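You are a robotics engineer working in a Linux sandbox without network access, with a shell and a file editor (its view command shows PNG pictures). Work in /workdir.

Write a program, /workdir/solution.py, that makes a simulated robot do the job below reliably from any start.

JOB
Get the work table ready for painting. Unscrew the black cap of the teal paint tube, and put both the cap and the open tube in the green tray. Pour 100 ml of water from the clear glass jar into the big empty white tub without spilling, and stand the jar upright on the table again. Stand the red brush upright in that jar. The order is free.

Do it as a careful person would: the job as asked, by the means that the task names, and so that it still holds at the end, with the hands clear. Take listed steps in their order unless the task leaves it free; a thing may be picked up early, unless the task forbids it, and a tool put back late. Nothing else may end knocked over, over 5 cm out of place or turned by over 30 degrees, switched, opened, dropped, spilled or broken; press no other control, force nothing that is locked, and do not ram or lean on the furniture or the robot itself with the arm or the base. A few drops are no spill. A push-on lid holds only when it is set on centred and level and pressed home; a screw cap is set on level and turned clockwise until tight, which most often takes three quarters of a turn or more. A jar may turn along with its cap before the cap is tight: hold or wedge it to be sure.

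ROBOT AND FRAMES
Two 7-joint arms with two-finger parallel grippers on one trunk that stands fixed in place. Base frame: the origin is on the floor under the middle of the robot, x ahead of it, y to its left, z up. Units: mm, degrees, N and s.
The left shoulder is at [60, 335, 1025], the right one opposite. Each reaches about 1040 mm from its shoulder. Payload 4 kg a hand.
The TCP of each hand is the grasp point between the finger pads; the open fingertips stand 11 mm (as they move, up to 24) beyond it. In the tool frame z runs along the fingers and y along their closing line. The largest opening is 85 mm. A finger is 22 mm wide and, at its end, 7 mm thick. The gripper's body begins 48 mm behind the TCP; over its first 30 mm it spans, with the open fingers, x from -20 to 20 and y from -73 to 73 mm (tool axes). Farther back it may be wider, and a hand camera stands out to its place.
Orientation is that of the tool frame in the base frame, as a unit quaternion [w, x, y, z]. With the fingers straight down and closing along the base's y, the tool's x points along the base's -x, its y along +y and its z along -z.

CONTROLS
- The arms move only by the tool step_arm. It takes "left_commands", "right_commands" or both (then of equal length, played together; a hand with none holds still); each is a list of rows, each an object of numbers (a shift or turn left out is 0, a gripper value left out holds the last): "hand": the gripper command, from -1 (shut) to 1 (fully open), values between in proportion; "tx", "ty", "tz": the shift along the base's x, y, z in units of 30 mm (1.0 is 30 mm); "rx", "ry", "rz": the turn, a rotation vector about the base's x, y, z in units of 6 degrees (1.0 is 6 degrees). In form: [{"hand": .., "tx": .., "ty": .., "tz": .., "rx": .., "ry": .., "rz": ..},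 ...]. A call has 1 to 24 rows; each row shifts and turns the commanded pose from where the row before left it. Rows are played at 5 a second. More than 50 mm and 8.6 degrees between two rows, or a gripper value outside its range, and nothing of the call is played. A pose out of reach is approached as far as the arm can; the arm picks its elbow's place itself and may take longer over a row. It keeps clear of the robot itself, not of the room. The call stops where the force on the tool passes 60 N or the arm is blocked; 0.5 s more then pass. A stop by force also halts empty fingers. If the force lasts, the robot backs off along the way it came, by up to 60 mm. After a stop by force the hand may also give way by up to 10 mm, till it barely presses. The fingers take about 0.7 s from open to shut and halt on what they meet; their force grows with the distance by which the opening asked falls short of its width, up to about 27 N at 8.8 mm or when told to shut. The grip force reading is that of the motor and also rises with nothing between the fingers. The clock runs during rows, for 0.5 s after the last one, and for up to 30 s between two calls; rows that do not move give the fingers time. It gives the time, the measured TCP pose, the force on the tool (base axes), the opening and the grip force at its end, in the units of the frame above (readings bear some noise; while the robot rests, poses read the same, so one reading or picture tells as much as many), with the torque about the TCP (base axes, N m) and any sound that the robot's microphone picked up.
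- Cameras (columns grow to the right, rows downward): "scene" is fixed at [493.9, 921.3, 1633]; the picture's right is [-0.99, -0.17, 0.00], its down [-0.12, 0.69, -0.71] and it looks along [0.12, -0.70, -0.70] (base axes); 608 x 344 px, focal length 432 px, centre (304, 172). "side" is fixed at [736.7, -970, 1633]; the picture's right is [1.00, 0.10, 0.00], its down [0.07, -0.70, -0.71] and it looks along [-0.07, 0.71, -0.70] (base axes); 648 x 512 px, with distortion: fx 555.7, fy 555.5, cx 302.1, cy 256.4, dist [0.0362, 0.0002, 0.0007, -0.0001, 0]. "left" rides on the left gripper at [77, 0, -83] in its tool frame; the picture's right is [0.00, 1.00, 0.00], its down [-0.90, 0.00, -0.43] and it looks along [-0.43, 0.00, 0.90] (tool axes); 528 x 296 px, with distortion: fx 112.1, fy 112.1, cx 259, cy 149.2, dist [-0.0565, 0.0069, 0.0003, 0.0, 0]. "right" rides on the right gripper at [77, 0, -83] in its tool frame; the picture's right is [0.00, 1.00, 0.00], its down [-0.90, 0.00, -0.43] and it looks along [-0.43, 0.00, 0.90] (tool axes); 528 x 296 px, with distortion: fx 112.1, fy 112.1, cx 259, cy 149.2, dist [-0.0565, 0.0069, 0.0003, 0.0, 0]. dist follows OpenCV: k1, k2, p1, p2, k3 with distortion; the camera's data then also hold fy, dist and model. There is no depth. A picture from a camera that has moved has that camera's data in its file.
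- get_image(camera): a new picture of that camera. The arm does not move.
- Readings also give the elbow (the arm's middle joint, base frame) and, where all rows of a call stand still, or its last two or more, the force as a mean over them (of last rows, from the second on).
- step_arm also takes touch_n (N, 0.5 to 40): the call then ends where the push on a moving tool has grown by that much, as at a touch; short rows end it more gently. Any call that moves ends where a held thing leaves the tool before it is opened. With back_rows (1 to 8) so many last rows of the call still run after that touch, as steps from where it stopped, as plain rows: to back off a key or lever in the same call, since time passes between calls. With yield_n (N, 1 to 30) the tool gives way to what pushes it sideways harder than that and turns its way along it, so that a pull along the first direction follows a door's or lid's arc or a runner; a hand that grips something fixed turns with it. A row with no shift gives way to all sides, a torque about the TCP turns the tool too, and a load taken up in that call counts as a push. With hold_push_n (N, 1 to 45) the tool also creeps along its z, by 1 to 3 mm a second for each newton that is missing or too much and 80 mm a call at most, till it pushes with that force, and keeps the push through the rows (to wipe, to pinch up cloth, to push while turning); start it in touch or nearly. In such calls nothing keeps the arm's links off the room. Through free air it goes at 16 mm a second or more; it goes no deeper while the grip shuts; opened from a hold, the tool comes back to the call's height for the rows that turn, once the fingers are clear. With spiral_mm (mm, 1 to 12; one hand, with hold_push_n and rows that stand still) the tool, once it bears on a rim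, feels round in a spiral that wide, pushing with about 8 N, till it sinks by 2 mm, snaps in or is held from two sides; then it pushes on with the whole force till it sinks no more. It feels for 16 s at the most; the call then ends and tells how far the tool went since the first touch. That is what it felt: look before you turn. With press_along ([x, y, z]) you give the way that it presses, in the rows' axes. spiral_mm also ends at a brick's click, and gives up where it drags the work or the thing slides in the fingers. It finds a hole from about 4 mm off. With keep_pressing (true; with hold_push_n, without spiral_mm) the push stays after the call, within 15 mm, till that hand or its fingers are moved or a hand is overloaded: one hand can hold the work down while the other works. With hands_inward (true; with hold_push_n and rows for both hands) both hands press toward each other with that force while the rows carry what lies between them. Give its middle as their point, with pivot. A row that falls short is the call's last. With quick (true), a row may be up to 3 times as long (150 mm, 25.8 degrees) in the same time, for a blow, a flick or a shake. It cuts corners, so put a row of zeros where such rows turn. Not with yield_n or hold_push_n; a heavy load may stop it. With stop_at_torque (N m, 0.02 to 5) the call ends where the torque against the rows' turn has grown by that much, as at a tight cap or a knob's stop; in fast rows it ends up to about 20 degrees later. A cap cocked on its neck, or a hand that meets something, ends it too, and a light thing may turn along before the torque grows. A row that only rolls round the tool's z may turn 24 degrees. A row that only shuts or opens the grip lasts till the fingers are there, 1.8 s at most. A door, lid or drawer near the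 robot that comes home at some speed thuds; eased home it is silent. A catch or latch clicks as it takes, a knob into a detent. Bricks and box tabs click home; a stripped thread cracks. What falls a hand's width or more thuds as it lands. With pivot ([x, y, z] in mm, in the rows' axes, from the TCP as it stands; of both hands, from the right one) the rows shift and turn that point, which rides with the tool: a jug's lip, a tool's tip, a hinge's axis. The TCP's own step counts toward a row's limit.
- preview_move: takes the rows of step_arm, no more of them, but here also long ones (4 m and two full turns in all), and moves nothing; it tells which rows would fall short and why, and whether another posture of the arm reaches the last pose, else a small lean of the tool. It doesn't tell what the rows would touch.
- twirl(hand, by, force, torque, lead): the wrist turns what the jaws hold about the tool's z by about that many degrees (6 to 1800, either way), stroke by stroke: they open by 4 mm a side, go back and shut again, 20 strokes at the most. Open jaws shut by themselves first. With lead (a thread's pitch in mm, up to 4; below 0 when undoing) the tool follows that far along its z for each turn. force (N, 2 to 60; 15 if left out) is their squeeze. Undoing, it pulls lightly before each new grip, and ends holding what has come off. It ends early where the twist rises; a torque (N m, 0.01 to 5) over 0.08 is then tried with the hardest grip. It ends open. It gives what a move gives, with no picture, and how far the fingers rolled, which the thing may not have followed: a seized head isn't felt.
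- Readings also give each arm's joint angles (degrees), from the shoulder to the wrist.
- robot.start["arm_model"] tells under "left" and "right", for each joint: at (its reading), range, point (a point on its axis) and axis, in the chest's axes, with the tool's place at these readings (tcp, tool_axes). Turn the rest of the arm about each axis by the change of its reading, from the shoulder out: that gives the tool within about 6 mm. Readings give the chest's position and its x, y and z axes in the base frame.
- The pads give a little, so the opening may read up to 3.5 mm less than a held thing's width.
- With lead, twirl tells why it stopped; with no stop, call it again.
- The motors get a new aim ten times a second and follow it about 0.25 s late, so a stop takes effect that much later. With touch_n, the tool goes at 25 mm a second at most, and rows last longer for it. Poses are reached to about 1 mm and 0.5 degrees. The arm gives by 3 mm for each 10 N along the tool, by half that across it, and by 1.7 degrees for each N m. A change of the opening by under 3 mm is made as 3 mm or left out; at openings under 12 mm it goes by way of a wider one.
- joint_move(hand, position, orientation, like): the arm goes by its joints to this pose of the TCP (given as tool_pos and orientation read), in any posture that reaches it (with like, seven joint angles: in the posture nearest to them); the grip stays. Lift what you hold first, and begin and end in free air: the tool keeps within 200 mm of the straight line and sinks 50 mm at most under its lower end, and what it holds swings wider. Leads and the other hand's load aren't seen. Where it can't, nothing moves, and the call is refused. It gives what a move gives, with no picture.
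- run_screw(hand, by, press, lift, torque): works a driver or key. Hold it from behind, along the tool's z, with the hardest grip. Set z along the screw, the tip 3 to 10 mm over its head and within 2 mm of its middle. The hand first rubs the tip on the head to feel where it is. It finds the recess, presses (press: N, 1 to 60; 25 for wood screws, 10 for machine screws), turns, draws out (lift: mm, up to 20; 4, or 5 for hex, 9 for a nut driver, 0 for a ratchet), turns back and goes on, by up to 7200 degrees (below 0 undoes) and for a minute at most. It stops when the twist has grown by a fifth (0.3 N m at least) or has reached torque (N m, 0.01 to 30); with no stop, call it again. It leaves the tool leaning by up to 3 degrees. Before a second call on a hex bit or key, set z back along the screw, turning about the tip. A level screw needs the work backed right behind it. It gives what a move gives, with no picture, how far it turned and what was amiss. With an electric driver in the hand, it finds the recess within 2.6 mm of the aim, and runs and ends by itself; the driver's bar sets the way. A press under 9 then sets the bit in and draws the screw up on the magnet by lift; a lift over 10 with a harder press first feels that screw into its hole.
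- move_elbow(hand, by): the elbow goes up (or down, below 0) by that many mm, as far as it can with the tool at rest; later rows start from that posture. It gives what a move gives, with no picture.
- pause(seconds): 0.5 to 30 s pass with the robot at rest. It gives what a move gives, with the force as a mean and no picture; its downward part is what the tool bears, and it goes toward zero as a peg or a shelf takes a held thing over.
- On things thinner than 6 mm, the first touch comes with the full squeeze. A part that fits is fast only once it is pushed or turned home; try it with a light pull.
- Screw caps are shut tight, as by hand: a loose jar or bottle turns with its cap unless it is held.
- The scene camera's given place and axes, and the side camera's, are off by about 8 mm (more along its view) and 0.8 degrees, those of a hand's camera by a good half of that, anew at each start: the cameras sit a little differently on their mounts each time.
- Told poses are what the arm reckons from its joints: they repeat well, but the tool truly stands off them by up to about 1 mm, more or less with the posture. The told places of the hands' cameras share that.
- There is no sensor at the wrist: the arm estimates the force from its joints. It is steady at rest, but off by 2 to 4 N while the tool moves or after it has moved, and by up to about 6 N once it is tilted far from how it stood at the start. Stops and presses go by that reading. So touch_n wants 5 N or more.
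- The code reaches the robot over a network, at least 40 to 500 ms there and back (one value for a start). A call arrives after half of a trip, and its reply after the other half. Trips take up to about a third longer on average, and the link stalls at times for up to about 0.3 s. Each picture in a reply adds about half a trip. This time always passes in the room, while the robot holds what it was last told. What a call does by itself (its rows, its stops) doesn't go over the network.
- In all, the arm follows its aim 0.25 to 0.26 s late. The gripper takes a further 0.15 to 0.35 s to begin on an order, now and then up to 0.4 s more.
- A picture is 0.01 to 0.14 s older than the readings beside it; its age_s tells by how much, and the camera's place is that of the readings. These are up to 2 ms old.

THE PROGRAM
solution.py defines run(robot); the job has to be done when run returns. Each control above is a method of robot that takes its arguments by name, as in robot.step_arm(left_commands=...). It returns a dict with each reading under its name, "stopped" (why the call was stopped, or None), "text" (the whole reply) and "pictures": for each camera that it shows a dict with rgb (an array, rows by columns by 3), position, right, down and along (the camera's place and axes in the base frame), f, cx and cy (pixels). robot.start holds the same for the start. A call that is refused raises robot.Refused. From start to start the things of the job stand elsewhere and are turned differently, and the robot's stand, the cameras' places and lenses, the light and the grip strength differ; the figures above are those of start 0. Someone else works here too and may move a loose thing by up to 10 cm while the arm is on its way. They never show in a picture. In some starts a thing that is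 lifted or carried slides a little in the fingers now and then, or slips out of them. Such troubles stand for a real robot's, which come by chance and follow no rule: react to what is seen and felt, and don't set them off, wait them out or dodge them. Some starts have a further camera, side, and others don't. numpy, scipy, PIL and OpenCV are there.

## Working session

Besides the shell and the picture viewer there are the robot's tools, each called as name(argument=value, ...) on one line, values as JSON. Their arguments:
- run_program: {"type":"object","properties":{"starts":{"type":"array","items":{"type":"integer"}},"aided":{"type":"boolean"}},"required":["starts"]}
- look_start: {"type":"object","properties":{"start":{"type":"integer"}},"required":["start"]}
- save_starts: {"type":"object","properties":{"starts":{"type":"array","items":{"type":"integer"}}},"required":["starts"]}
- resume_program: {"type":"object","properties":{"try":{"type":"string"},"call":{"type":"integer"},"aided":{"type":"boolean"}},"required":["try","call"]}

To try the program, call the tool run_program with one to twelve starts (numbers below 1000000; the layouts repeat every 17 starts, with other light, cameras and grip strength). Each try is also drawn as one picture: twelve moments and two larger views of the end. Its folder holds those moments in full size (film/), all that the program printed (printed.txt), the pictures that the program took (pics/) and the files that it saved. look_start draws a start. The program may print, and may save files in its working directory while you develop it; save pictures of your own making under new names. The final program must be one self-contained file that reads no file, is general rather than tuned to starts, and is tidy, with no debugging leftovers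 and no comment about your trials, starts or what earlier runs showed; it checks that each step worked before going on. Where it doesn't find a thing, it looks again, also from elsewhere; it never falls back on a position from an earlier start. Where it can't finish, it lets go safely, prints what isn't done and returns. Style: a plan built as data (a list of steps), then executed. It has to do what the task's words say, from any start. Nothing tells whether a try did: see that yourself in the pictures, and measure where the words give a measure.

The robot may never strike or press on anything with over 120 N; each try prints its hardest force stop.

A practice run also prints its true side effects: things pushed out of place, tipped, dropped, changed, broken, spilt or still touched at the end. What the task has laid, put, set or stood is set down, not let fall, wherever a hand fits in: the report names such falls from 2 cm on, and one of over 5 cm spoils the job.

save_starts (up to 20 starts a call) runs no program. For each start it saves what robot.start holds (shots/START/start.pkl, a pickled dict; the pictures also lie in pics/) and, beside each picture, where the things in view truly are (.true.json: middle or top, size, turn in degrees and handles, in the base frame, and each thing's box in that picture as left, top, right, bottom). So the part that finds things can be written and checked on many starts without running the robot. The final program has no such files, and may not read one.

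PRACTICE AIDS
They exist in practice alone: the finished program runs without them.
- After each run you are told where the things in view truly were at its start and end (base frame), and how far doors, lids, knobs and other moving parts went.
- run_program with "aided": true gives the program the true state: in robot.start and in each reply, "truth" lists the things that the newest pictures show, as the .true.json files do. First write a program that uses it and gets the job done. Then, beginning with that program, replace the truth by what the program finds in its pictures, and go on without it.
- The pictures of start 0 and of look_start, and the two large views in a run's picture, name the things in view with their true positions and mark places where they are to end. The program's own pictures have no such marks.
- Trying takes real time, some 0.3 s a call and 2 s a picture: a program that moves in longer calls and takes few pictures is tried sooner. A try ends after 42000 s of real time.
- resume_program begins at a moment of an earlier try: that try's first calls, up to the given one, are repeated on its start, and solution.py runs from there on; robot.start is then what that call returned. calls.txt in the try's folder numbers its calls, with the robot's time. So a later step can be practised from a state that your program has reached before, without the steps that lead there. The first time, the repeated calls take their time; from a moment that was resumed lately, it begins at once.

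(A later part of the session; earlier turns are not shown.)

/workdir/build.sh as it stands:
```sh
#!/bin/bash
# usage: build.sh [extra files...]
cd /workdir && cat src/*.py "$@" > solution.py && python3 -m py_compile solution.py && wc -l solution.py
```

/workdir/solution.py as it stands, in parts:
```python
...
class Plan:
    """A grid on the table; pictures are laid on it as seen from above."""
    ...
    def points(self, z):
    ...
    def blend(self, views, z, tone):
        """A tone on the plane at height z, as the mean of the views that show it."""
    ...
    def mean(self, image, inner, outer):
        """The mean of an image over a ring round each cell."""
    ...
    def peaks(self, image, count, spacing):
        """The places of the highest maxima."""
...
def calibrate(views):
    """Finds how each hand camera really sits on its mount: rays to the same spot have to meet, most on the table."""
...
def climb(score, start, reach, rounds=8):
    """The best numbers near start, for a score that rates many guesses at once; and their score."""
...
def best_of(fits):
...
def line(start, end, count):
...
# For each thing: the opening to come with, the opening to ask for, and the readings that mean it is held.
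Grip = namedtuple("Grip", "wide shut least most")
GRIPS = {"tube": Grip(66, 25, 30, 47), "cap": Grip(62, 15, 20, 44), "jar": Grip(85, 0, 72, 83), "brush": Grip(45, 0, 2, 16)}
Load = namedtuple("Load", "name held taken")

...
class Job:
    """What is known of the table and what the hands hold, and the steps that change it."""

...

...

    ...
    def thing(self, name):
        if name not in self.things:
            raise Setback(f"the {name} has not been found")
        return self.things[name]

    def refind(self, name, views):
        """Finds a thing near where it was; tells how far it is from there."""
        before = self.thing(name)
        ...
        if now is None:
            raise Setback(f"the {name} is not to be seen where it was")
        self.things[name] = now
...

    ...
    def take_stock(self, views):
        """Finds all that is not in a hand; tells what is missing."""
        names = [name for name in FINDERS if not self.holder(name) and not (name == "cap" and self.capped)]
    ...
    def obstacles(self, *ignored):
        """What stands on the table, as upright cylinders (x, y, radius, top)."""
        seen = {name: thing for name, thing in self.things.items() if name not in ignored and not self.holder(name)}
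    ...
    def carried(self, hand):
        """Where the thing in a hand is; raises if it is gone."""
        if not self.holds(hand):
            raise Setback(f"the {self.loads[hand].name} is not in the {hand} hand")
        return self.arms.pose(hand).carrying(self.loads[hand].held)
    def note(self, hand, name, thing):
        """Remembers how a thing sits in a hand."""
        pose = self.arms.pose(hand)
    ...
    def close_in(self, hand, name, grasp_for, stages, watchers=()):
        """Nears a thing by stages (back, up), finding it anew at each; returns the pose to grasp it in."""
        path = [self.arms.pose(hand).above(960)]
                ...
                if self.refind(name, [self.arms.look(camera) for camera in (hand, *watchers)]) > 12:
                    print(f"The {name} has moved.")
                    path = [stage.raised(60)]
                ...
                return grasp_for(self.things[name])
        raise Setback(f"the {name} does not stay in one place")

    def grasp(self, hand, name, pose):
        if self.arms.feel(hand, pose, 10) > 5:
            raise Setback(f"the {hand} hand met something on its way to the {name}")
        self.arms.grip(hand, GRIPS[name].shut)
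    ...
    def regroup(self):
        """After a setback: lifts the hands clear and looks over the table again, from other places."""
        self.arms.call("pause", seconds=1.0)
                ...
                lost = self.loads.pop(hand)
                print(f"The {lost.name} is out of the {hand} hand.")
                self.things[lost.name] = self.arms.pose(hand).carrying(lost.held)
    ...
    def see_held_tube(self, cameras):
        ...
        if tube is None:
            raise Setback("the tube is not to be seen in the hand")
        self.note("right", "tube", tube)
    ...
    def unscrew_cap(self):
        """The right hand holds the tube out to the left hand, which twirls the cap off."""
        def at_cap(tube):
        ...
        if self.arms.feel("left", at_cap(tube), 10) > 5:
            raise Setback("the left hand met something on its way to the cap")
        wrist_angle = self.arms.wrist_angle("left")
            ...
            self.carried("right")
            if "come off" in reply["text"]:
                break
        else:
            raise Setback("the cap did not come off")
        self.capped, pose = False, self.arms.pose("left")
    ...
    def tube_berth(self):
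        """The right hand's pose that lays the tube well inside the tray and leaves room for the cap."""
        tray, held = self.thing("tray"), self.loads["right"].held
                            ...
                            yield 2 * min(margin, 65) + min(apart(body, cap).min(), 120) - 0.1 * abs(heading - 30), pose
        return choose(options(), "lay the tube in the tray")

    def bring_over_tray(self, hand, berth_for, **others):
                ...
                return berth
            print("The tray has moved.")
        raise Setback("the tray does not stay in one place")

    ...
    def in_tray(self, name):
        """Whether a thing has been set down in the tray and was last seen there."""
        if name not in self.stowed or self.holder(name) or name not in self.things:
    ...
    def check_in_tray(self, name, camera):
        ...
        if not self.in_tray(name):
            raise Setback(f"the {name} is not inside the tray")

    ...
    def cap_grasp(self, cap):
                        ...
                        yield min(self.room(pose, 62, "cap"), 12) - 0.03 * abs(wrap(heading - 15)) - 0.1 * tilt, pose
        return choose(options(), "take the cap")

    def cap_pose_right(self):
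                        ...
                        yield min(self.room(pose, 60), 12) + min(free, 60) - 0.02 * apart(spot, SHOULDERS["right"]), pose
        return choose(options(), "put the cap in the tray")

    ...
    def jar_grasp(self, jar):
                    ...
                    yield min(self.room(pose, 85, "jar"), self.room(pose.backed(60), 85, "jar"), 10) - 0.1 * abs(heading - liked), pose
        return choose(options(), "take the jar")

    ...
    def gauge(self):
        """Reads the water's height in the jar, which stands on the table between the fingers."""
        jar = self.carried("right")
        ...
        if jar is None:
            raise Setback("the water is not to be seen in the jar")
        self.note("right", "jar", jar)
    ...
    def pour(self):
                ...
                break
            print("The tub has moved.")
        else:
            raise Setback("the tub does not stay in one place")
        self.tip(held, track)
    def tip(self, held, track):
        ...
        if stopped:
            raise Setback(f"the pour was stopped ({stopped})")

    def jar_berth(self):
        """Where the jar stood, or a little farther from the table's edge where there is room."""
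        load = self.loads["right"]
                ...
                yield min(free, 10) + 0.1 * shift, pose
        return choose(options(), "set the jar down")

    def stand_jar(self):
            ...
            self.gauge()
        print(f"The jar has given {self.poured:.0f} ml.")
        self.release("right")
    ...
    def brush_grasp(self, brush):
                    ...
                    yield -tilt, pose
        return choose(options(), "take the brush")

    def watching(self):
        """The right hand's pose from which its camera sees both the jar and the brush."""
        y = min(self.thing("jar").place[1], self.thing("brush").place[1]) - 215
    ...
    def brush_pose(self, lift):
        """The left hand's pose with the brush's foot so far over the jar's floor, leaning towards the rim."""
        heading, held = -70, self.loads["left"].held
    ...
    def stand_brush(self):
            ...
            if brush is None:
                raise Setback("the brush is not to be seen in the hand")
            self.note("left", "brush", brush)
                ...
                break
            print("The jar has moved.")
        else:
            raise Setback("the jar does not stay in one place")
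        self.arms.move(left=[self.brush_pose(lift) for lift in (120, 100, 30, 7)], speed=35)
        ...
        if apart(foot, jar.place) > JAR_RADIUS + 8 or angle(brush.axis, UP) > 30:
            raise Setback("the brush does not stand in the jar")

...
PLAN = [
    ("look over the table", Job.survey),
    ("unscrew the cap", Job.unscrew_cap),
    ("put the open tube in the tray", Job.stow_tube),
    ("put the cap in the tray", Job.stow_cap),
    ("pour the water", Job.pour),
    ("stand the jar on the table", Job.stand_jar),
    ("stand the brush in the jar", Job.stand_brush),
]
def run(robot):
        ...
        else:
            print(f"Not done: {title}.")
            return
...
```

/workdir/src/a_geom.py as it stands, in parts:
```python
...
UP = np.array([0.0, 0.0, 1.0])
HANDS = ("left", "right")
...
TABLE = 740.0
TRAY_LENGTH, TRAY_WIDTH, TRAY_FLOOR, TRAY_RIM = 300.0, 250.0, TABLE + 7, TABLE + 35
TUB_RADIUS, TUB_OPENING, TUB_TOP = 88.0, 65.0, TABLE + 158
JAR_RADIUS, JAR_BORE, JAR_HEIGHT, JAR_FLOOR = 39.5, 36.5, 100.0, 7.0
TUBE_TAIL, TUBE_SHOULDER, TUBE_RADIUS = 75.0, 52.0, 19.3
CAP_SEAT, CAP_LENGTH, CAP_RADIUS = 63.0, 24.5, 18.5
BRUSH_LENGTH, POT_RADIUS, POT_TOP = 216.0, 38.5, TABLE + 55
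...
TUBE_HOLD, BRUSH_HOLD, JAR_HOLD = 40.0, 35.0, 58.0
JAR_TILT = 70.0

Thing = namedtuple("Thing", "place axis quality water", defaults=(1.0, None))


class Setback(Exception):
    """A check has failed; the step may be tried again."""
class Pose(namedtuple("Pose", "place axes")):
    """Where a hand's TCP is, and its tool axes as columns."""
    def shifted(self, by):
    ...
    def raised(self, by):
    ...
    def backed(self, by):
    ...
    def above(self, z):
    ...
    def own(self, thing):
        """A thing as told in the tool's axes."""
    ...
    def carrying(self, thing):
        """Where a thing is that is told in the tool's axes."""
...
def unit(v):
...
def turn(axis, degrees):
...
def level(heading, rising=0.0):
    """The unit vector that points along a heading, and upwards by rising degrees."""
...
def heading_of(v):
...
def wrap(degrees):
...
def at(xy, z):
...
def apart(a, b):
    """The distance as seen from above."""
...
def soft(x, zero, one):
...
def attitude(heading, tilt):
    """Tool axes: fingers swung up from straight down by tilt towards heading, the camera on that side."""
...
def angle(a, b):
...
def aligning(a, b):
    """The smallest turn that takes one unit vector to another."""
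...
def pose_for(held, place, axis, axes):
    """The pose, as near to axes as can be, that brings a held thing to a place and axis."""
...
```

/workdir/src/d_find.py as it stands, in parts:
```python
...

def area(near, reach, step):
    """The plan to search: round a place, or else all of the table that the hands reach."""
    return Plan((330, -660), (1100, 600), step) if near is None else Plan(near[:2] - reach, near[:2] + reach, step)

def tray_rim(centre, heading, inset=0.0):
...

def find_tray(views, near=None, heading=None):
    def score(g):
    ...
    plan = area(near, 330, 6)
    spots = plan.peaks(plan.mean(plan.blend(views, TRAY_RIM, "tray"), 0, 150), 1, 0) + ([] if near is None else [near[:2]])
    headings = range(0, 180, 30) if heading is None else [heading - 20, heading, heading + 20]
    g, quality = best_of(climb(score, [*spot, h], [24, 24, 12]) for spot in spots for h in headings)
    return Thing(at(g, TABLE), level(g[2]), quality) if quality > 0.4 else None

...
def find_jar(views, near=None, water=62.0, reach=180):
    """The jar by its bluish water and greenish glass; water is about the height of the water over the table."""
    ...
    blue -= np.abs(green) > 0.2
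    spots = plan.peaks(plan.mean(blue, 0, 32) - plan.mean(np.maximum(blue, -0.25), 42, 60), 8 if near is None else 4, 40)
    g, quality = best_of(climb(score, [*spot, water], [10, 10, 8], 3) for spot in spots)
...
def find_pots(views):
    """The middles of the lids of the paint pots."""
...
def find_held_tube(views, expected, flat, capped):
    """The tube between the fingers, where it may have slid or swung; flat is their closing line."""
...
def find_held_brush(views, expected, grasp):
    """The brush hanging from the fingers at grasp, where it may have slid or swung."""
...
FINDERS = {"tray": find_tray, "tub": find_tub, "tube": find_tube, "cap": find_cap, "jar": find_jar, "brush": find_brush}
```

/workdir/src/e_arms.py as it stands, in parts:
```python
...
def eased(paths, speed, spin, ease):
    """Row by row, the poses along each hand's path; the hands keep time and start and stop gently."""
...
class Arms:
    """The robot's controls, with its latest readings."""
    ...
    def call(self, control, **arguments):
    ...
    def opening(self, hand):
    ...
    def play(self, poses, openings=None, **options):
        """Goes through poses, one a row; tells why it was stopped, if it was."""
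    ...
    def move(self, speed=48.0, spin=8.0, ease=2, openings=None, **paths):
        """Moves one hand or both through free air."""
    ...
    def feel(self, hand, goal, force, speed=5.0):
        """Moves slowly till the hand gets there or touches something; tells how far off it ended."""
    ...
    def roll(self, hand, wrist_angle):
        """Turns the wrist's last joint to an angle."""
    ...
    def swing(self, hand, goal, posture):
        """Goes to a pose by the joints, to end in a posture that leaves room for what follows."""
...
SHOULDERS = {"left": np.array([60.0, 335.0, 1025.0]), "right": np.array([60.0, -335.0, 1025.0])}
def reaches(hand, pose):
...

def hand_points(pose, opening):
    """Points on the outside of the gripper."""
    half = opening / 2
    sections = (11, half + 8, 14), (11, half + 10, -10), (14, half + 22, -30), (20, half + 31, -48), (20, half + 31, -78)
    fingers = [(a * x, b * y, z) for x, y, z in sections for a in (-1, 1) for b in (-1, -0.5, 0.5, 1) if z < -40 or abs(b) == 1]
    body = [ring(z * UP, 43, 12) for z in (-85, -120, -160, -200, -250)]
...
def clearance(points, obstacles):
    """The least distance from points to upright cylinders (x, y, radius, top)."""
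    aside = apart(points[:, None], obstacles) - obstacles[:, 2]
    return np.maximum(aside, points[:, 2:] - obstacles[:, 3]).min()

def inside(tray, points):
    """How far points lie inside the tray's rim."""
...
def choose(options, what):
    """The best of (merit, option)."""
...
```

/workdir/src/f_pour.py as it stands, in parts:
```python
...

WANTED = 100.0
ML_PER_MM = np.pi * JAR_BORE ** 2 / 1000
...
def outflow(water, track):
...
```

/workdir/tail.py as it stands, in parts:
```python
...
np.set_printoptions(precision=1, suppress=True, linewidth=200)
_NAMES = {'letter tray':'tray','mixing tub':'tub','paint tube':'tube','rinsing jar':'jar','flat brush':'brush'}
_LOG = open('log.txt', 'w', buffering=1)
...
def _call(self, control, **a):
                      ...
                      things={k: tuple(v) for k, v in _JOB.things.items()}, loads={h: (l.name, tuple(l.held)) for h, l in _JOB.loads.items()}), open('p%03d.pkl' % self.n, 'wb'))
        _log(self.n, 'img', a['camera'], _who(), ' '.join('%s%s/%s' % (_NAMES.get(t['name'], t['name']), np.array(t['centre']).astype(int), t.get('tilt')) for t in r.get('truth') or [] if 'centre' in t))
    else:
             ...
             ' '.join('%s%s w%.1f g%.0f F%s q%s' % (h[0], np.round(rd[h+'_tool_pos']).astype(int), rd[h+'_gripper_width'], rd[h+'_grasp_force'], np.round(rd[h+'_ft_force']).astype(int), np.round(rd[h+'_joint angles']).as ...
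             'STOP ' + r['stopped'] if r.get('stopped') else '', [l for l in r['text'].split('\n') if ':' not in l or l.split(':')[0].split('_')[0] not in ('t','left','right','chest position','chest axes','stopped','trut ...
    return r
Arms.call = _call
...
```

View /workdir/v/a.png

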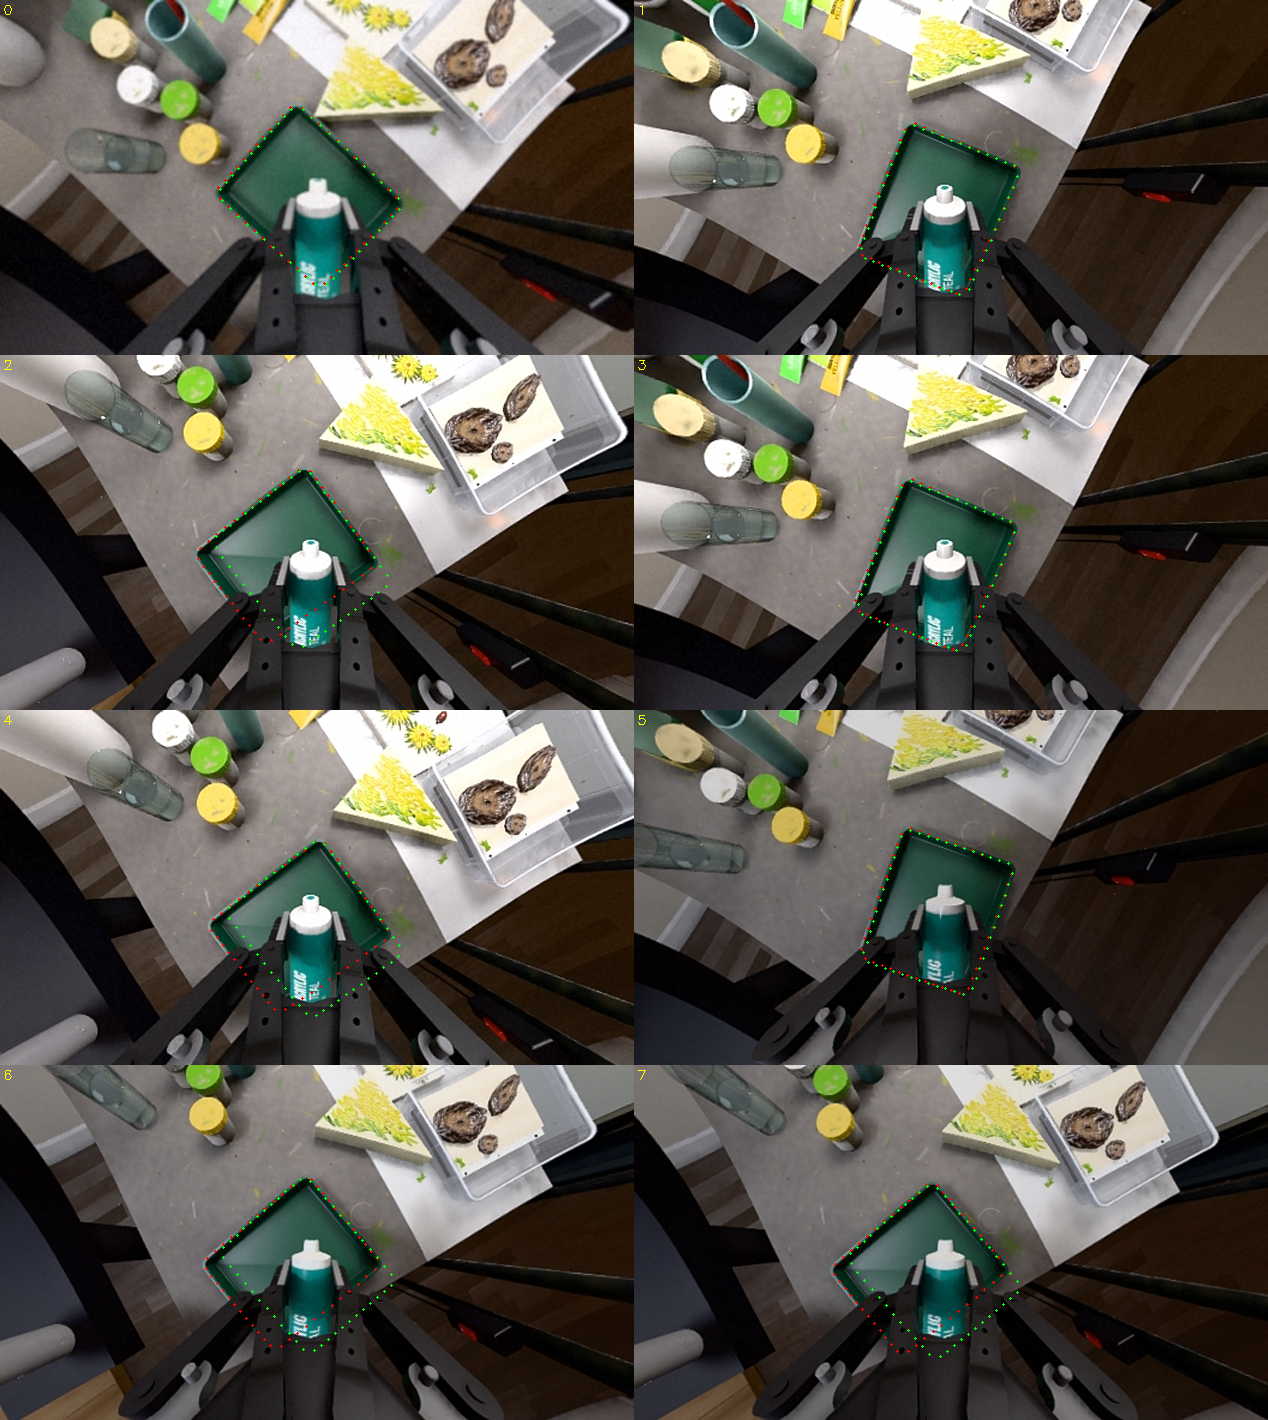

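```bash
cd /workdir && cp -r src src_bak1 && python3 - <<'E'
def sub(f,a,b,n=1):
    s=open(f).read(); assert s.count(a)>=1,(f,a); open(f,'w').write(s.replace(a,b) if n==0 else s.replace(a,b,n))
f='src/d_find.py'
sub(f,'''def area(near, reach, step):
    """The plan to search: round a place, or else all of the table that the hands reach."""
    return Plan((330, -660), (1100, 600), step) if near is None else Plan(near[:2] - reach, near[:2] + reach, step)''',
'''def area(known, reach, step):
    """The plan to search: round where a thing was last seen, or else all of the table that the hands reach."""
    if known is None:
        return Plan((330, -660), (1100, 600), step)
    return Plan(known.place[:2] - reach, known.place[:2] + reach, step)''')
sub(f,"def find_tray(views, near=None, heading=None):","def find_tray(views, known=None):")
sub(f,'''    spots = plan.peaks(plan.mean(plan.blend(views, TRAY_RIM, "tray"), 0, 150), 1, 0) + ([] if near is None else [near[:2]])
    headings = range(0, 180, 30) if heading is None else [heading - 20, heading, heading + 20]
    g, quality = best_of(climb(score, [*spot, h], [24, 24, 12]) for spot in spots for h in headings)
''','''    spots = plan.peaks(plan.mean(plan.blend(views, TRAY_RIM, "tray"), 0, 150), 1, 0) + ([known.place[:2]] if known else [])
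    headings = heading_of(known.axis) + np.array([-15, 0, 15]) if known else range(0, 180, 30)
    g, quality = best_of(climb(score, [*spot, heading], [24, 24, 12]) for spot in spots for heading in headings)
''')
sub(f,"near=None","known=None",0)
sub(f,"area(near,","area(known,",0)
sub(f,"8 if near is None else 4","4 if known else 8")
f='src/e_arms.py'
sub(f,'''    half = opening / 2
    sections = (11, half + 8, 14), (11, half + 10, -10),''','''    half = opening / 2
    tip = np.sqrt(57 ** 2 - (half - 5) ** 2) - 32
    sections = (11, half + 8, tip), (11, half + 10, -10),''')
sub(f,'''def hand_points(pose, opening):''','''def hovering(pose):
    """Where a hand stops to look before it sets something down."""
    return pose.raised(120).backed(20)


def hand_points(pose, opening):''')
E
cat > src/g_job.py <<'E'


# ---------------------------------------------------------------- the job

# Places to look from, as (TCP, heading, tilt) of the left hand; the right hand's are their mirror images.
FIRST_LOOKS = [((580, 190, 1010), -140, 0), ((520, 230, 1000), -85, 50), ((500, 180, 1000), -40, 20), ((540, 170, 1000), 15, 25)]
FURTHER_LOOKS = [((560, 340, 1060), 5, 15), ((620, 190, 1030), -55, 20), ((470, 190, 1010), -10, 15)]
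OUT_OF_THE_WAY = ((480, 520, 1050), -20, 25)
BESIDE_TUB = Pose(np.array([380.0, 620.0, 1120.0]), attitude(-60, 40))

# Joint angles near which an arm has room for what follows.
ELBOW_UP = [20.0, 25.0, 0.0, 100.0, 0.0, 50.0, 0.0]
BESIDE_TUB_POSTURE = [-50.0, 30.0, 20.0, 70.0, -40.0, 110.0, 130.0]
JAR_POSTURE = [10.0, 40.0, 0.0, 125.0, 60.0, -70.0, 0.0]

# For each thing: the opening to come with, the opening to ask for, and the readings that mean it is held.
Grip = namedtuple("Grip", "wide shut least most")
GRIPS = {"tube": Grip(66, 25, 30, 47), "cap": Grip(62, 15, 20, 44), "jar": Grip(85, 0, 72, 83), "brush": Grip(45, 0, 2, 16)}

# What a hand holds: its name, how it sits in the tool's axes, and the pose in which it was taken.
Load = namedtuple("Load", "name held taken")


def vantage(hand, place, heading, tilt):
    side = 1 if hand == "left" else -1
    return Pose(np.multiply(place, [1.0, side, 1.0]), attitude(side * heading, tilt))


class Job:
    """What is known of the table and what the hands hold, and the steps that change it."""

    def __init__(self, robot):
        self.arms = Arms(robot)
        self.things, self.loads, self.pots = {}, {}, []
        self.capped, self.stowed = True, set()
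        self.full, self.poured = None, 0.0

    # ------------------------------------------------------------ looking

    def find(self, name, views, known=None):
        if name == "jar":
            return find_jar(views, known, self.water())
        hints = {"capped": self.capped} if name == "tube" else {}
        thing = FINDERS[name](views, known, **hints)
        if thing and name in ("tube", "cap") and self.floor(thing.place) > TABLE:
            return FINDERS[name](views, thing, TRAY_FLOOR, **hints)
        return thing

    def floor(self, place):
        return TRAY_FLOOR if "tray" in self.things and inside(self.things["tray"], place) > 0 else TABLE

    def thing(self, name):
        if name not in self.things:
            raise Setback(f"the {name} has not been found")
        return self.things[name]

    def look(self, *cameras):
        return [self.arms.look(camera) for camera in cameras]

    def refind(self, name, views):
        """Finds a thing near where it was; tells how far it is from there."""
        before = self.thing(name)
        now = self.find(name, views, before)
        if now is None:
            raise Setback(f"the {name} is not to be seen where it was")
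        self.things[name] = now
        return float(apart(now.place, before.place))

    def look_round(self, hands, places):
        views = []
        for place in places:
            self.arms.move(**{hand: [vantage(hand, *place)] for hand in hands})
            views += self.look(*hands)
        return views

    def take_stock(self, views):
        """Finds all that is not in a hand; tells what is missing."""
        names = [name for name in FINDERS if not self.holder(name) and not (name == "cap" and self.capped)]
        for name in names:
            known = self.things.pop(name, None)
            thing = known and self.find(name, views, known) or self.find(name, views)
            if thing:
                self.things[name] = thing
        return [name for name in names if name not in self.things]

    def survey(self):
        views = self.look_round(HANDS, FIRST_LOOKS)
        self.arms.mounts, agreeing = calibrate(views)
        if self.take_stock(views) or agreeing < 400:
            views += self.look_round(HANDS, FURTHER_LOOKS)
            self.arms.mounts, agreeing = calibrate(views)
            self.take_stock(views)
        self.pots = find_pots(views)

    def obstacles(self, *ignored):
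        """What stands on the table, as upright cylinders (x, y, radius, top)."""
        seen = {name: thing for name, thing in self.things.items() if name not in ignored and not self.holder(name)}
        parts = [(*pot, POT_RADIUS, POT_TOP) for pot in self.pots]
        for name, (place, axis, *_) in seen.items():
            if name == "tray":
                parts += [(*p[:2], 9, TRAY_RIM) for p in tray_rim(place, heading_of(axis), 4)]
            elif name == "tube":
                parts += [(*(place + s * axis)[:2], 25, place[2] + 24) for s in range(-60, 76, 15)]
            elif name == "brush":
                parts += [(*(place - 150 * axis)[:2], 62, TABLE + 105), (*(place - 50 * axis)[:2], 20, place[2])]
            else:
                radius, top = {"tub": (TUB_RADIUS, TUB_TOP), "jar": (JAR_RADIUS, TABLE + JAR_HEIGHT),
                               "cap": (22, place[2] + CAP_RADIUS)}[name]
                parts.append((*place[:2], radius, top))
        return np.reshape(parts, (-1, 4))

    # ------------------------------------------------------------ holding

    def holder(self, name):
        return next((hand for hand, load in self.loads.items() if load.name == name), None)

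    def holds(self, hand):
        grip = GRIPS[self.loads[hand].name]
        return grip.least < self.arms.opening(hand) < grip.most

    def carried(self, hand):
        """Where the thing in a hand is; raises if it is gone."""
        if not self.holds(hand):
            raise Setback(f"the {self.loads[hand].name} is not in the {hand} hand")
        return self.arms.pose(hand).carrying(self.loads[hand].held)

    def note(self, hand, name, thing):
        """Remembers how a thing sits in a hand."""
        pose = self.arms.pose(hand)
        self.loads[hand] = Load(name, pose.own(thing), self.loads[hand].taken if hand in self.loads else pose)
        self.stowed.discard(name)

    def close_in(self, hand, name, grasp_for, stages, watchers=()):
        """Nears a thing by stages (back, up), finding it anew at each; returns the pose to grasp it in."""
        path = [self.arms.pose(hand).above(960)]
        for _ in range(4):
            for back, up in stages:
                stage = grasp_for(self.thing(name)).backed(back).raised(up)
                self.arms.move(**{hand: path + [stage]}, openings={hand: GRIPS[name].wide})
                path = []
                if self.refind(name, self.look(hand, *watchers)) > 12:
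                    print(f"The {name} has moved.")
                    path = [stage.raised(60)]
                    break
            else:
                return grasp_for(self.things[name])
        raise Setback(f"the {name} does not stay in one place")

    def grasp(self, hand, name, pose):
        if self.arms.feel(hand, pose, 10) > 5:
            raise Setback(f"the {hand} hand met something on its way to the {name}")
        self.arms.grip(hand, GRIPS[name].shut)
        self.note(hand, name, self.things[name])
        self.carried(hand)

    def set_down(self, hand, pose):
        """Lowers a load till it stands; an early touch is tried a second time."""
        self.carried(hand)
        for _ in range(2):
            self.arms.feel(hand, pose.raised(-GAP), 7, 2.5)
            if self.arms.pose(hand).place[2] < pose.place[2] + 6:
                break
        self.things[self.loads[hand].name] = self.carried(hand)

    def open_fingers(self, hand):
        self.arms.grip(hand, min(self.arms.opening(hand) + 22, 85))
        self.loads.pop(hand, None)

    def lift_clear(self, hand):
        pose, name = self.arms.pose(hand), self.loads[hand].name if hand in self.loads else None
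        if name is None:
            self.open_fingers(hand)
        if name == "jar":
            upright = pose_for(self.loads[hand].held, 0, UP, pose.axes).axes
            path = [pose.raised(20), Pose(pose.above(1000).raised(20).place, upright)]
        elif name in (None, "cap"):
            path = [pose.backed(60), pose.backed(60).above(1000)]
        else:
            path = [pose.above(1120 if name == "brush" else 940)]
        self.arms.play(eased({hand: [pose, *path]}, 25.0, 5.0, 3))

    def take_note_of_losses(self):
        self.arms.call("pause", seconds=1.0)
        for hand in [hand for hand in self.loads if not self.holds(hand)]:
            lost = self.loads.pop(hand)
            print(f"The {lost.name} is out of the {hand} hand.")
            self.things[lost.name] = self.arms.pose(hand).carrying(lost.held)

    def regroup(self):
        """After a setback: lifts the hands clear and looks over the table again, from other places."""
        self.take_note_of_losses()
        for hand in HANDS:
            self.lift_clear(hand)
        lookers = [hand for hand in HANDS if hand not in self.loads or self.loads[hand].name in ("tube", "cap")]
        for hand in sorted(HANDS, key=lambda hand: abs(self.arms.pose(hand).place[1] - SHOULDERS[hand][1])):
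            pose, first = self.arms.pose(hand), vantage(hand, *FURTHER_LOOKS[0])
            if hand not in self.loads:
                self.arms.swing(hand, first, ELBOW_UP)
            elif hand in lookers:
                self.arms.roll(hand, np.clip(self.arms.wrist_angle(hand), -140, 140))
                self.arms.move(**{hand: [Pose(at(first.place, 1000), pose.axes), first]})
            else:
                self.arms.move(**{hand: [Pose(at(first.place, pose.place[2]), pose.axes)]}, speed=25, ease=3)
        self.take_stock(self.look_round(lookers, FURTHER_LOOKS))

    def put_back(self, hand):
        """Sets a load down where it was taken; the cap goes to a free part of the table."""
        load, way = self.loads[hand], UP
        if load.name == "cap":
            spots = Plan((520, -200), (660, 160), 20).points(TABLE).reshape(-1, 3)
            berth = choose(self.cap_berths(hand, spots), "set the cap on the table")
        elif load.name == "jar":
            berth = self.jar_berth()
        else:
            berth = load.taken
            way = berth.carrying(load.held).axis if load.name == "brush" else UP
        over = berth.shifted(150 * way)
        self.arms.move(**{hand: [self.arms.pose(hand).above(over.place[2]), over, berth.shifted(GAP * way)]}, speed=25, ease=3)
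        self.set_down(hand, berth)
        self.open_fingers(hand)
        self.arms.move(**{hand: [berth.backed(60), berth.backed(100).raised(50)]}, speed=35)

    def let_go_safely(self):
        """Sets down what the hands still hold, and lifts them clear."""
        for hand in HANDS:
            try:
                self.take_note_of_losses()
                self.lift_clear(hand)
                if hand in self.loads:
                    self.put_back(hand)
                self.arms.swing(hand, vantage(hand, *OUT_OF_THE_WAY), ELBOW_UP)
            except Setback as setback:
                print(f"While clearing the {hand} hand: {setback}.")

    # ------------------------------------------------------------ tube and cap

    def tube_grasp(self, tube):
        def options():
            for tilt in (25, 10, -10, -25):
                pose = Pose(at(tube.place + TUBE_HOLD * tube.axis, self.floor(tube.place) + 26.5), attitude(heading_of(tube.axis), tilt))
                if reaches("right", pose):
                    yield tilt * (level(heading_of(tube.place - SHOULDERS["right"])) @ tube.axis + 0.3), pose
        return choose(options(), "take the tube")

    def take_tube(self):
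        if not self.holder("tube"):
            pose = self.close_in("right", "tube", self.tube_grasp, [(120, 0), (50, 0)])
            self.grasp("right", "tube", pose)
            self.arms.move(right=[hovering(pose)], speed=35)

    def see_held_tube(self):
        tube = find_held_tube(self.look(*HANDS), self.carried("right"), self.arms.pose("right").axes[:, 1], self.capped)
        if tube is None:
            raise Setback("the tube is not to be seen in the hand")
        self.note("right", "tube", tube)
        return tube

    def unscrew_cap(self):
        """The right hand holds the tube out to the left hand, which twirls the cap off."""
        def at_cap(tube):
            axes = attitude(heading_of(-tube.axis), angle(tube.axis, UP))
            return Pose(tube.place + (CAP_SEAT + CAP_LENGTH) * tube.axis, axes)

        if not self.capped:
            return
        self.take_tube()
        held = self.loads["right"].held
        show = pose_for(held, np.array([560.0, -110.0, 910.0]), level(90, 25), attitude(90, 45))
        self.arms.move(right=[self.arms.pose("right").above(920), show], left=[at_cap(show.carrying(held)).backed(110).raised(30)],
                       openings={"left": 56})
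        self.arms.move(left=[at_cap(self.see_held_tube()).backed(40)])
        if self.arms.feel("left", at_cap(self.see_held_tube()), 10) > 5:
            raise Setback("the left hand met something on its way to the cap")
        wrist_angle = self.arms.wrist_angle("left")
        for _ in range(3):
            reply = self.arms.call("twirl", hand="left", by=-720, lead=-3, force=25, torque=1.0)
            self.carried("right")
            if "come off" in reply["text"]:
                break
        else:
            raise Setback("the cap did not come off")
        self.capped, pose = False, self.arms.pose("left")
        self.note("left", "cap", Thing(pose.backed(-CAP_LENGTH / 2).place, pose.axes[:, 2]))
        self.arms.move(left=[pose.backed(70)], speed=25)
        self.arms.roll("left", wrist_angle)
        self.carried("left")
        self.see_held_tube()

    def tray_spots(self):
        tray = self.thing("tray")
        return tray_rim(at(tray.place, TRAY_FLOOR), heading_of(tray.axis), 52)

    def tube_berth(self):
        """The right hand's pose that lays the tube well inside the tray and leaves room for the cap."""
        tray, held, spots = self.thing("tray"), self.loads["right"].held, self.tray_spots()
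        cap = self.things["cap"].place if self.in_tray("cap") else spots[apart(spots, SHOULDERS["left"]).argmin()]

        def options():
            for spot in Plan(tray.place[:2] - 90, tray.place[:2] + 91, 15).points(TRAY_FLOOR + 14).reshape(-1, 3):
                for heading in range(-45, 76, 15):
                    body = line(spot - TUBE_TAIL * level(heading), spot + TUBE_TAIL * level(heading), 5)
                    margin = inside(tray, body).min()
                    if margin > 38:
                        pose = pose_for(held, spot, level(heading, 5), attitude(heading, 25))
                        if reaches("right", pose) and reaches("right", hovering(pose)):
                            yield 2 * min(margin, 65) + min(apart(body, cap).min(), 120) - 0.1 * abs(heading - 30), pose
        return choose(options(), "lay the tube in the tray")

    def cap_berths(self, hand, spots):
        """The poses, with their merits, in which a hand can set the cap down at one of some spots."""
        held, parts, others = self.loads[hand].held, self.obstacles(), self.obstacles("tray")
        for spot in spots:
            for tilt in (0, 15, 30, 40, 50, 55):
                axes = attitude(heading_of(spot - SHOULDERS[hand]), tilt)
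                upright = min(abs((axes @ held.axis)[2]), 1)
                height = CAP_LENGTH / 2 * upright + CAP_RADIUS * np.sqrt(1 - upright ** 2)
                pose = Pose(spot + height * UP - axes @ held.place, axes)
                room = min(clearance(hand_points(pose, 60), parts), clearance(spot[None], parts) - 25)
                if reaches(hand, pose) and reaches(hand, hovering(pose)) and room > 0:
                    yield min(room, 12) + min(clearance(spot[None], others), 60) / 2 - height - 0.1 * tilt, pose

    def put_in_tray(self, hand, berth_for, cameras):
        """Carries a load over the tray, which is found anew there, and sets it down."""
        name = self.loads[hand].name
        for _ in range(4):
            berth = berth_for()
            self.arms.move(**{hand: [self.arms.pose(hand).above(900), hovering(berth)]})
            self.carried(hand)
            if self.refind("tray", self.look(*cameras)) < 15:
                break
            print("The tray has moved.")
        else:
            raise Setback("the tray does not stay in one place")
        self.arms.move(**{hand: [berth.raised(60), berth.raised(GAP)]}, speed=30)
        self.set_down(hand, berth)
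        self.open_fingers(hand)
        self.stowed.add(name)
        self.arms.move(**{hand: [berth.raised(20).backed(20), hovering(berth).backed(20)]}, speed=35)
        self.refind(name, self.look(*cameras))
        if not self.in_tray(name):
            raise Setback(f"the {name} is not inside the tray")

    def in_tray(self, name):
        """Whether a thing has been set down in the tray and was last seen there."""
        if name not in self.stowed or name not in self.things:
            return False
        thing = self.things[name]
        ends = thing.place + np.outer([-1, 1], thing.axis) * (TUBE_TAIL if name == "tube" else 0)
        return inside(self.thing("tray"), ends).min() > 12

    def stow_tube(self):
        if not self.in_tray("tube"):
            self.take_tube()
            self.put_in_tray("right", self.tube_berth, ["right"])

    def cap_grasp(self, cap):
        towards, parts = level(heading_of(cap.place - SHOULDERS["right"])), self.obstacles("cap")

        def options():
            for heading in range(-75, 106, 15) if cap.axis[2] > 0.5 else heading_of(cap.axis) + np.array([0, 180]):
                for tilt in (0, 15, 30):
                    axes = turn(np.cross(towards, UP), tilt) @ attitude(heading, 0)
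                    pose = Pose(at(cap.place, self.floor(cap.place) + 27), axes).shifted(-8 * np.sin(np.radians(tilt)) * towards)
                    if reaches("right", pose) and reaches("right", pose.backed(120)):
                        yield min(clearance(hand_points(pose, 62), parts), 12) - 0.03 * abs(wrap(heading - 15)) - 0.1 * tilt, pose
        return choose(options(), "take the cap")

    def stow_cap(self):
        """The left hand puts the cap in the tray, or where that is too far, on the table for the right hand."""
        if self.in_tray("cap"):
            return
        if self.holder("cap") == "left":
            self.make_way("right")
            if not any(self.cap_berths("left", self.tray_spots())):
                self.put_back("left")
                self.refind("cap", self.look(*HANDS))
        if not self.holder("cap"):
            self.make_way("left")
            pose = self.close_in("right", "cap", self.cap_grasp, [(120, 0), (50, 0)])
            self.grasp("right", "cap", pose)
            self.arms.move(right=[hovering(pose)], speed=35)
        hand = self.holder("cap")
        self.put_in_tray(hand, lambda: choose(self.cap_berths(hand, self.tray_spots()), "put the cap in the tray"), HANDS)

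    def make_way(self, hand):
        self.arms.move(**{hand: [self.arms.pose(hand).backed(50).above(1000), vantage(hand, *OUT_OF_THE_WAY)]})

    # ------------------------------------------------------------ jar and water

    def water(self):
        """The height of the water over the jar's foot."""
        return self.full - self.poured / ML_PER_MM if self.full else 62.0

    def jar_grasp(self, jar):
        liked, parts = np.interp(jar.place[0], [400, 640], [85, 52]), self.obstacles("jar")

        def options():
            for heading in liked + np.arange(-40, 41, 5):
                pose = Pose(jar.place + JAR_HOLD * UP - 5 * level(heading), attitude(heading, JAR_TILT))
                folded = np.linalg.norm(pose.backed(410).place - SHOULDERS["right"]) < 270
                if reaches("right", pose) and not folded:
                    room = min(clearance(hand_points(pose.backed(back), 85), parts) for back in (0, 60))
                    yield min(room, 10) - 0.1 * abs(heading - liked), pose
        return choose(options(), "take the jar")

    def take_jar(self):
        if self.holder("jar"):
            return
        self.make_way("left")
        self.arms.swing("left", BESIDE_TUB, BESIDE_TUB_POSTURE)
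        self.arms.move(right=[self.arms.pose("right").above(1000)])
        self.arms.swing("right", self.jar_grasp(self.thing("jar")).backed(110).raised(170), JAR_POSTURE)
        pose = self.close_in("right", "jar", self.jar_grasp, [(90, 50), (62, 0)])
        self.grasp("right", "jar", pose)
        self.gauge()

    def gauge(self):
        """Reads the water's height in the jar, which stands on the table between the fingers."""
        jar = find_jar(self.look("right"), self.carried("right"), self.water(), 20)
        if jar is None:
            raise Setback("the water is not to be seen in the jar")
        self.note("right", "jar", jar)
        self.things["jar"] = jar
        self.full = self.full or jar.water
        self.poured = (self.full - jar.water) * ML_PER_MM

    def pour(self):
        if self.poured > WANTED - SHORTFALL:
            return
        self.take_jar()
        held = self.loads["right"].held
        track = pouring_tilts(self.water(), WANTED - self.poured)
        for _ in range(4):
            ready = pouring_pose(held, self.thing("tub"), 0).raised(15)
            self.arms.move(right=[self.arms.pose("right").above(ready.place[2]), ready], speed=25, spin=4, ease=4)
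            self.carried("right")
            if self.refind("tub", self.look("left")) < 12:
                break
            print("The tub has moved.")
        else:
            raise Setback("the tub does not stay in one place")
        self.tip(held, track)

    def tip(self, held, track):
        tub = self.things["tub"]
        self.arms.move(right=[pouring_pose(held, tub, tilt) for tilt in (track[0] / 2, track[0])], spin=6, ease=3)
        self.carried("right")
        self.poured += outflow(self.water(), track)
        stopped = self.arms.play({"right": [self.arms.pose("right")] + [pouring_pose(held, tub, tilt) for tilt in track[1:]]})
        if stopped:
            raise Setback(f"the pour was stopped ({stopped})")

    def jar_berth(self):
        """Where the jar stood, or a little farther from the table's edge where there is room."""
        load, parts = self.loads["right"], self.obstacles()
        stood = load.taken.carrying(load.held).place

        def options():
            for shift in (0, 12, 24, 36):
                spot = at(stood, TABLE) + [shift, 0, 0]
                pose = pose_for(load.held, spot, UP, load.taken.axes)
                room = min(clearance(spot[None], parts) - JAR_RADIUS - 20, clearance(hand_points(pose, 85), parts))
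                yield min(room, 10) + 0.1 * shift, pose
        return choose(options(), "set the jar down")

    def stand_jar(self):
        """Stands the jar on the table and reads how much it has given."""
        if not self.holder("jar"):
            return
        berth, over = self.jar_berth(), pouring_pose(self.loads["right"].held, self.thing("tub"), 0)
        self.arms.move(right=[over, berth.above(over.place[2]), berth.raised(GAP)], speed=45, spin=6, ease=4)
        self.set_down("right", berth)
        self.gauge()
        print(f"The jar has given {self.poured:.0f} ml.")
        if self.poured > WANTED - SHORTFALL:
            self.open_fingers("right")

    def top_up(self):
        for _ in range(2):
            self.pour()
            self.stand_jar()
        if abs(self.poured - WANTED) > 2 * SHORTFALL or self.holder("jar"):
            raise Setback(f"about {self.poured:.0f} ml have been poured")

    # ------------------------------------------------------------ brush

    def brush_grasp(self, brush):
        def options():
            for tilt in (50, 60, 70, 80):
                axes = attitude(heading_of(brush.place - SHOULDERS["left"]) - 8, tilt)
                side = unit(axes[:, 1] - (axes[:, 1] @ brush.axis) * brush.axis)
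                pose = Pose(brush.place - BRUSH_HOLD * brush.axis, aligning(axes[:, 1], side) @ axes)
                if reaches("left", pose.shifted(135 * brush.axis)):
                    yield -tilt, pose
        return choose(options(), "take the brush")

    def watching(self):
        """The right hand's pose from which its camera sees both the jar and the brush."""
        y = min(self.thing("jar").place[1], self.thing("brush").place[1]) - 215
        return Pose(np.array([600.0, y, 975.0]), attitude(75, JAR_TILT))

    def take_brush(self):
        if self.holder("brush"):
            return
        right, left = self.arms.pose("right").backed(60), self.arms.pose("left")
        near = self.brush_grasp(self.thing("brush")).backed(150).above(1060)
        self.arms.move(right=[right, right.above(900), self.watching()], left=[left, near])
        pose = self.close_in("left", "brush", self.brush_grasp, [(40, 0)], ["right"])
        self.grasp("left", "brush", pose)
        self.arms.move(left=[pose.shifted(135 * self.things["brush"].axis)], speed=40)

    def brush_pose(self, lift):
        """The left hand's pose with the brush's foot so far over the jar's floor, leaning towards the rim."""
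        heading, held = -70, self.loads["left"].held
        axis = level(heading, 90 - 11 * soft(lift, 100, 30))
        foot = self.thing("jar").place + (JAR_FLOOR + lift) * UP + 11 * soft(lift, 100, 30) * level(heading)
        return pose_for(held, foot + BRUSH_LENGTH * axis, axis, attitude(heading, 48))

    def stand_brush(self):
        self.take_brush()
        for _ in range(4):
            over = self.brush_pose(125)
            self.arms.move(left=[self.arms.pose("left").above(over.place[2]), over])
            views = self.look(*HANDS)
            brush = find_held_brush(views, self.carried("left"), self.arms.pose("left").place)
            if brush is None:
                raise Setback("the brush is not to be seen in the hand")
            self.note("left", "brush", brush)
            if self.refind("jar", views) < 12:
                break
            print("The jar has moved.")
        else:
            raise Setback("the jar does not stay in one place")
        self.arms.move(left=[self.brush_pose(lift) for lift in (120, 100, 30, GAP)], speed=35)
        self.set_down("left", self.brush_pose(0))
        self.open_fingers("left")
        pose = self.arms.pose("left")
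        self.arms.move(left=[pose.backed(50), pose.backed(120).raised(20)], speed=35)
        self.refind("brush", self.look(*HANDS))
        brush, jar = self.things["brush"], self.things["jar"]
        foot = brush.place - BRUSH_LENGTH * brush.axis
        if apart(foot, jar.place) > JAR_RADIUS + 8 or angle(brush.axis, UP) > 30:
            raise Setback("the brush does not stand in the jar")


# ---------------------------------------------------------------- the plan

Step = namedtuple("Step", "title action needs", defaults=(None,))
PLAN = [
    Step("look over the table", Job.survey),
    Step("unscrew the cap", Job.unscrew_cap),
    Step("put the open tube in the tray", Job.stow_tube, needs=Job.unscrew_cap),
    Step("put the cap in the tray", Job.stow_cap, needs=Job.unscrew_cap),
    Step("pour the water", Job.pour),
    Step("stand the jar on the table", Job.stand_jar, needs=Job.pour),
    Step("make sure of the 100 ml", Job.top_up, needs=Job.stand_jar),
    Step("stand the brush in the jar", Job.stand_brush),
]
ATTEMPTS = 4


def carry_out(job, step):
    """Tries a step, after each setback from a new look at the table; tells whether it was done."""
    for attempt in range(ATTEMPTS):
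        try:
            if attempt:
                job.regroup()
            step.action(job)
            return True
        except Setback as setback:
            print(f"Setback in '{step.title}': {setback}.")
    job.let_go_safely()
    return False


def run(robot):
    job, undone = Job(robot), []
    for step in PLAN:
        if any(step.needs is other.action for other in undone) or not carry_out(job, step):
            undone.append(step)
    print("Not done: " + "; ".join(step.title for step in undone) + "." if undone else "The job is done.")
E
python3 - <<'E'
def sub(f,a,b,n=1):
    s=open(f).read(); assert s.count(a)>=1,(f,a); open(f,'w').write(s.replace(a,b) if n==0 else s.replace(a,b,n))
sub('/workdir/src/a_geom.py',"JAR_TILT = 70.0\n","JAR_TILT = 70.0\n\n# The last part of a way down, which is felt for.\nGAP = 12.0\n")
sub('/workdir/src/f_pour.py',"WANTED = 100.0","WANTED, SHORTFALL = 100.0, 13.0")
sub('/workdir/src/e_arms.py',"points[:, 2:] - obstacles[:, 3]).min()","points[:, 2:] - obstacles[:, 3]).min(initial=np.inf)")
f='/workdir/tail.py'
sub(f,"for t in r.get('truth') or [] if 'centre' in t))","for t in r.get('truth') or [] if 'centre' in t and (t['name'] in _NAMES) and _NEW(t)))")
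sub(f,"'flat brush':'brush'}","'flat brush':'brush','tube cap':'cap'}\n_SEEN = {}\ndef _NEW(t):\n    k = (tuple(t['centre']), t.get('tilt')); new = _SEEN.get(t['name']) != k; _SEEN[t['name']] = k; return new")
sub(f,"[l for l in r['text'].split('\\n') if ':' not in l or l.split(':')[0].split('_')[0] not in ('t','left','right','chest position','chest axes','stopped','truth')] or ''",
 "[l[:150] for l in r['text'].split('\\n') if 'joints allow' not in l and (':' not in l or l.split(':')[0].split('_')[0] not in ('t','left','right','chest position','chest axes','stopped','truth'))] or ''")
E
cat > dry.py <<'E'
def _tip(self, held, track):
    _log('DRY pour', np.round(track)); self.dry = True
Job.tip = _tip
_gauge0 = Job.gauge
def _gauge(self):
    _gauge0(self)
    if getattr(self, 'dry', False):
        _log('DRY gauge', self.poured); self.poured += 100; self.full += 100 / ML_PER_MM
Job.gauge = _gauge
E
./build.sh tail.py dry.py && python3 -m pyflakes solution.py 2>/dev/null | head
```

```text
1414 solution.py
```

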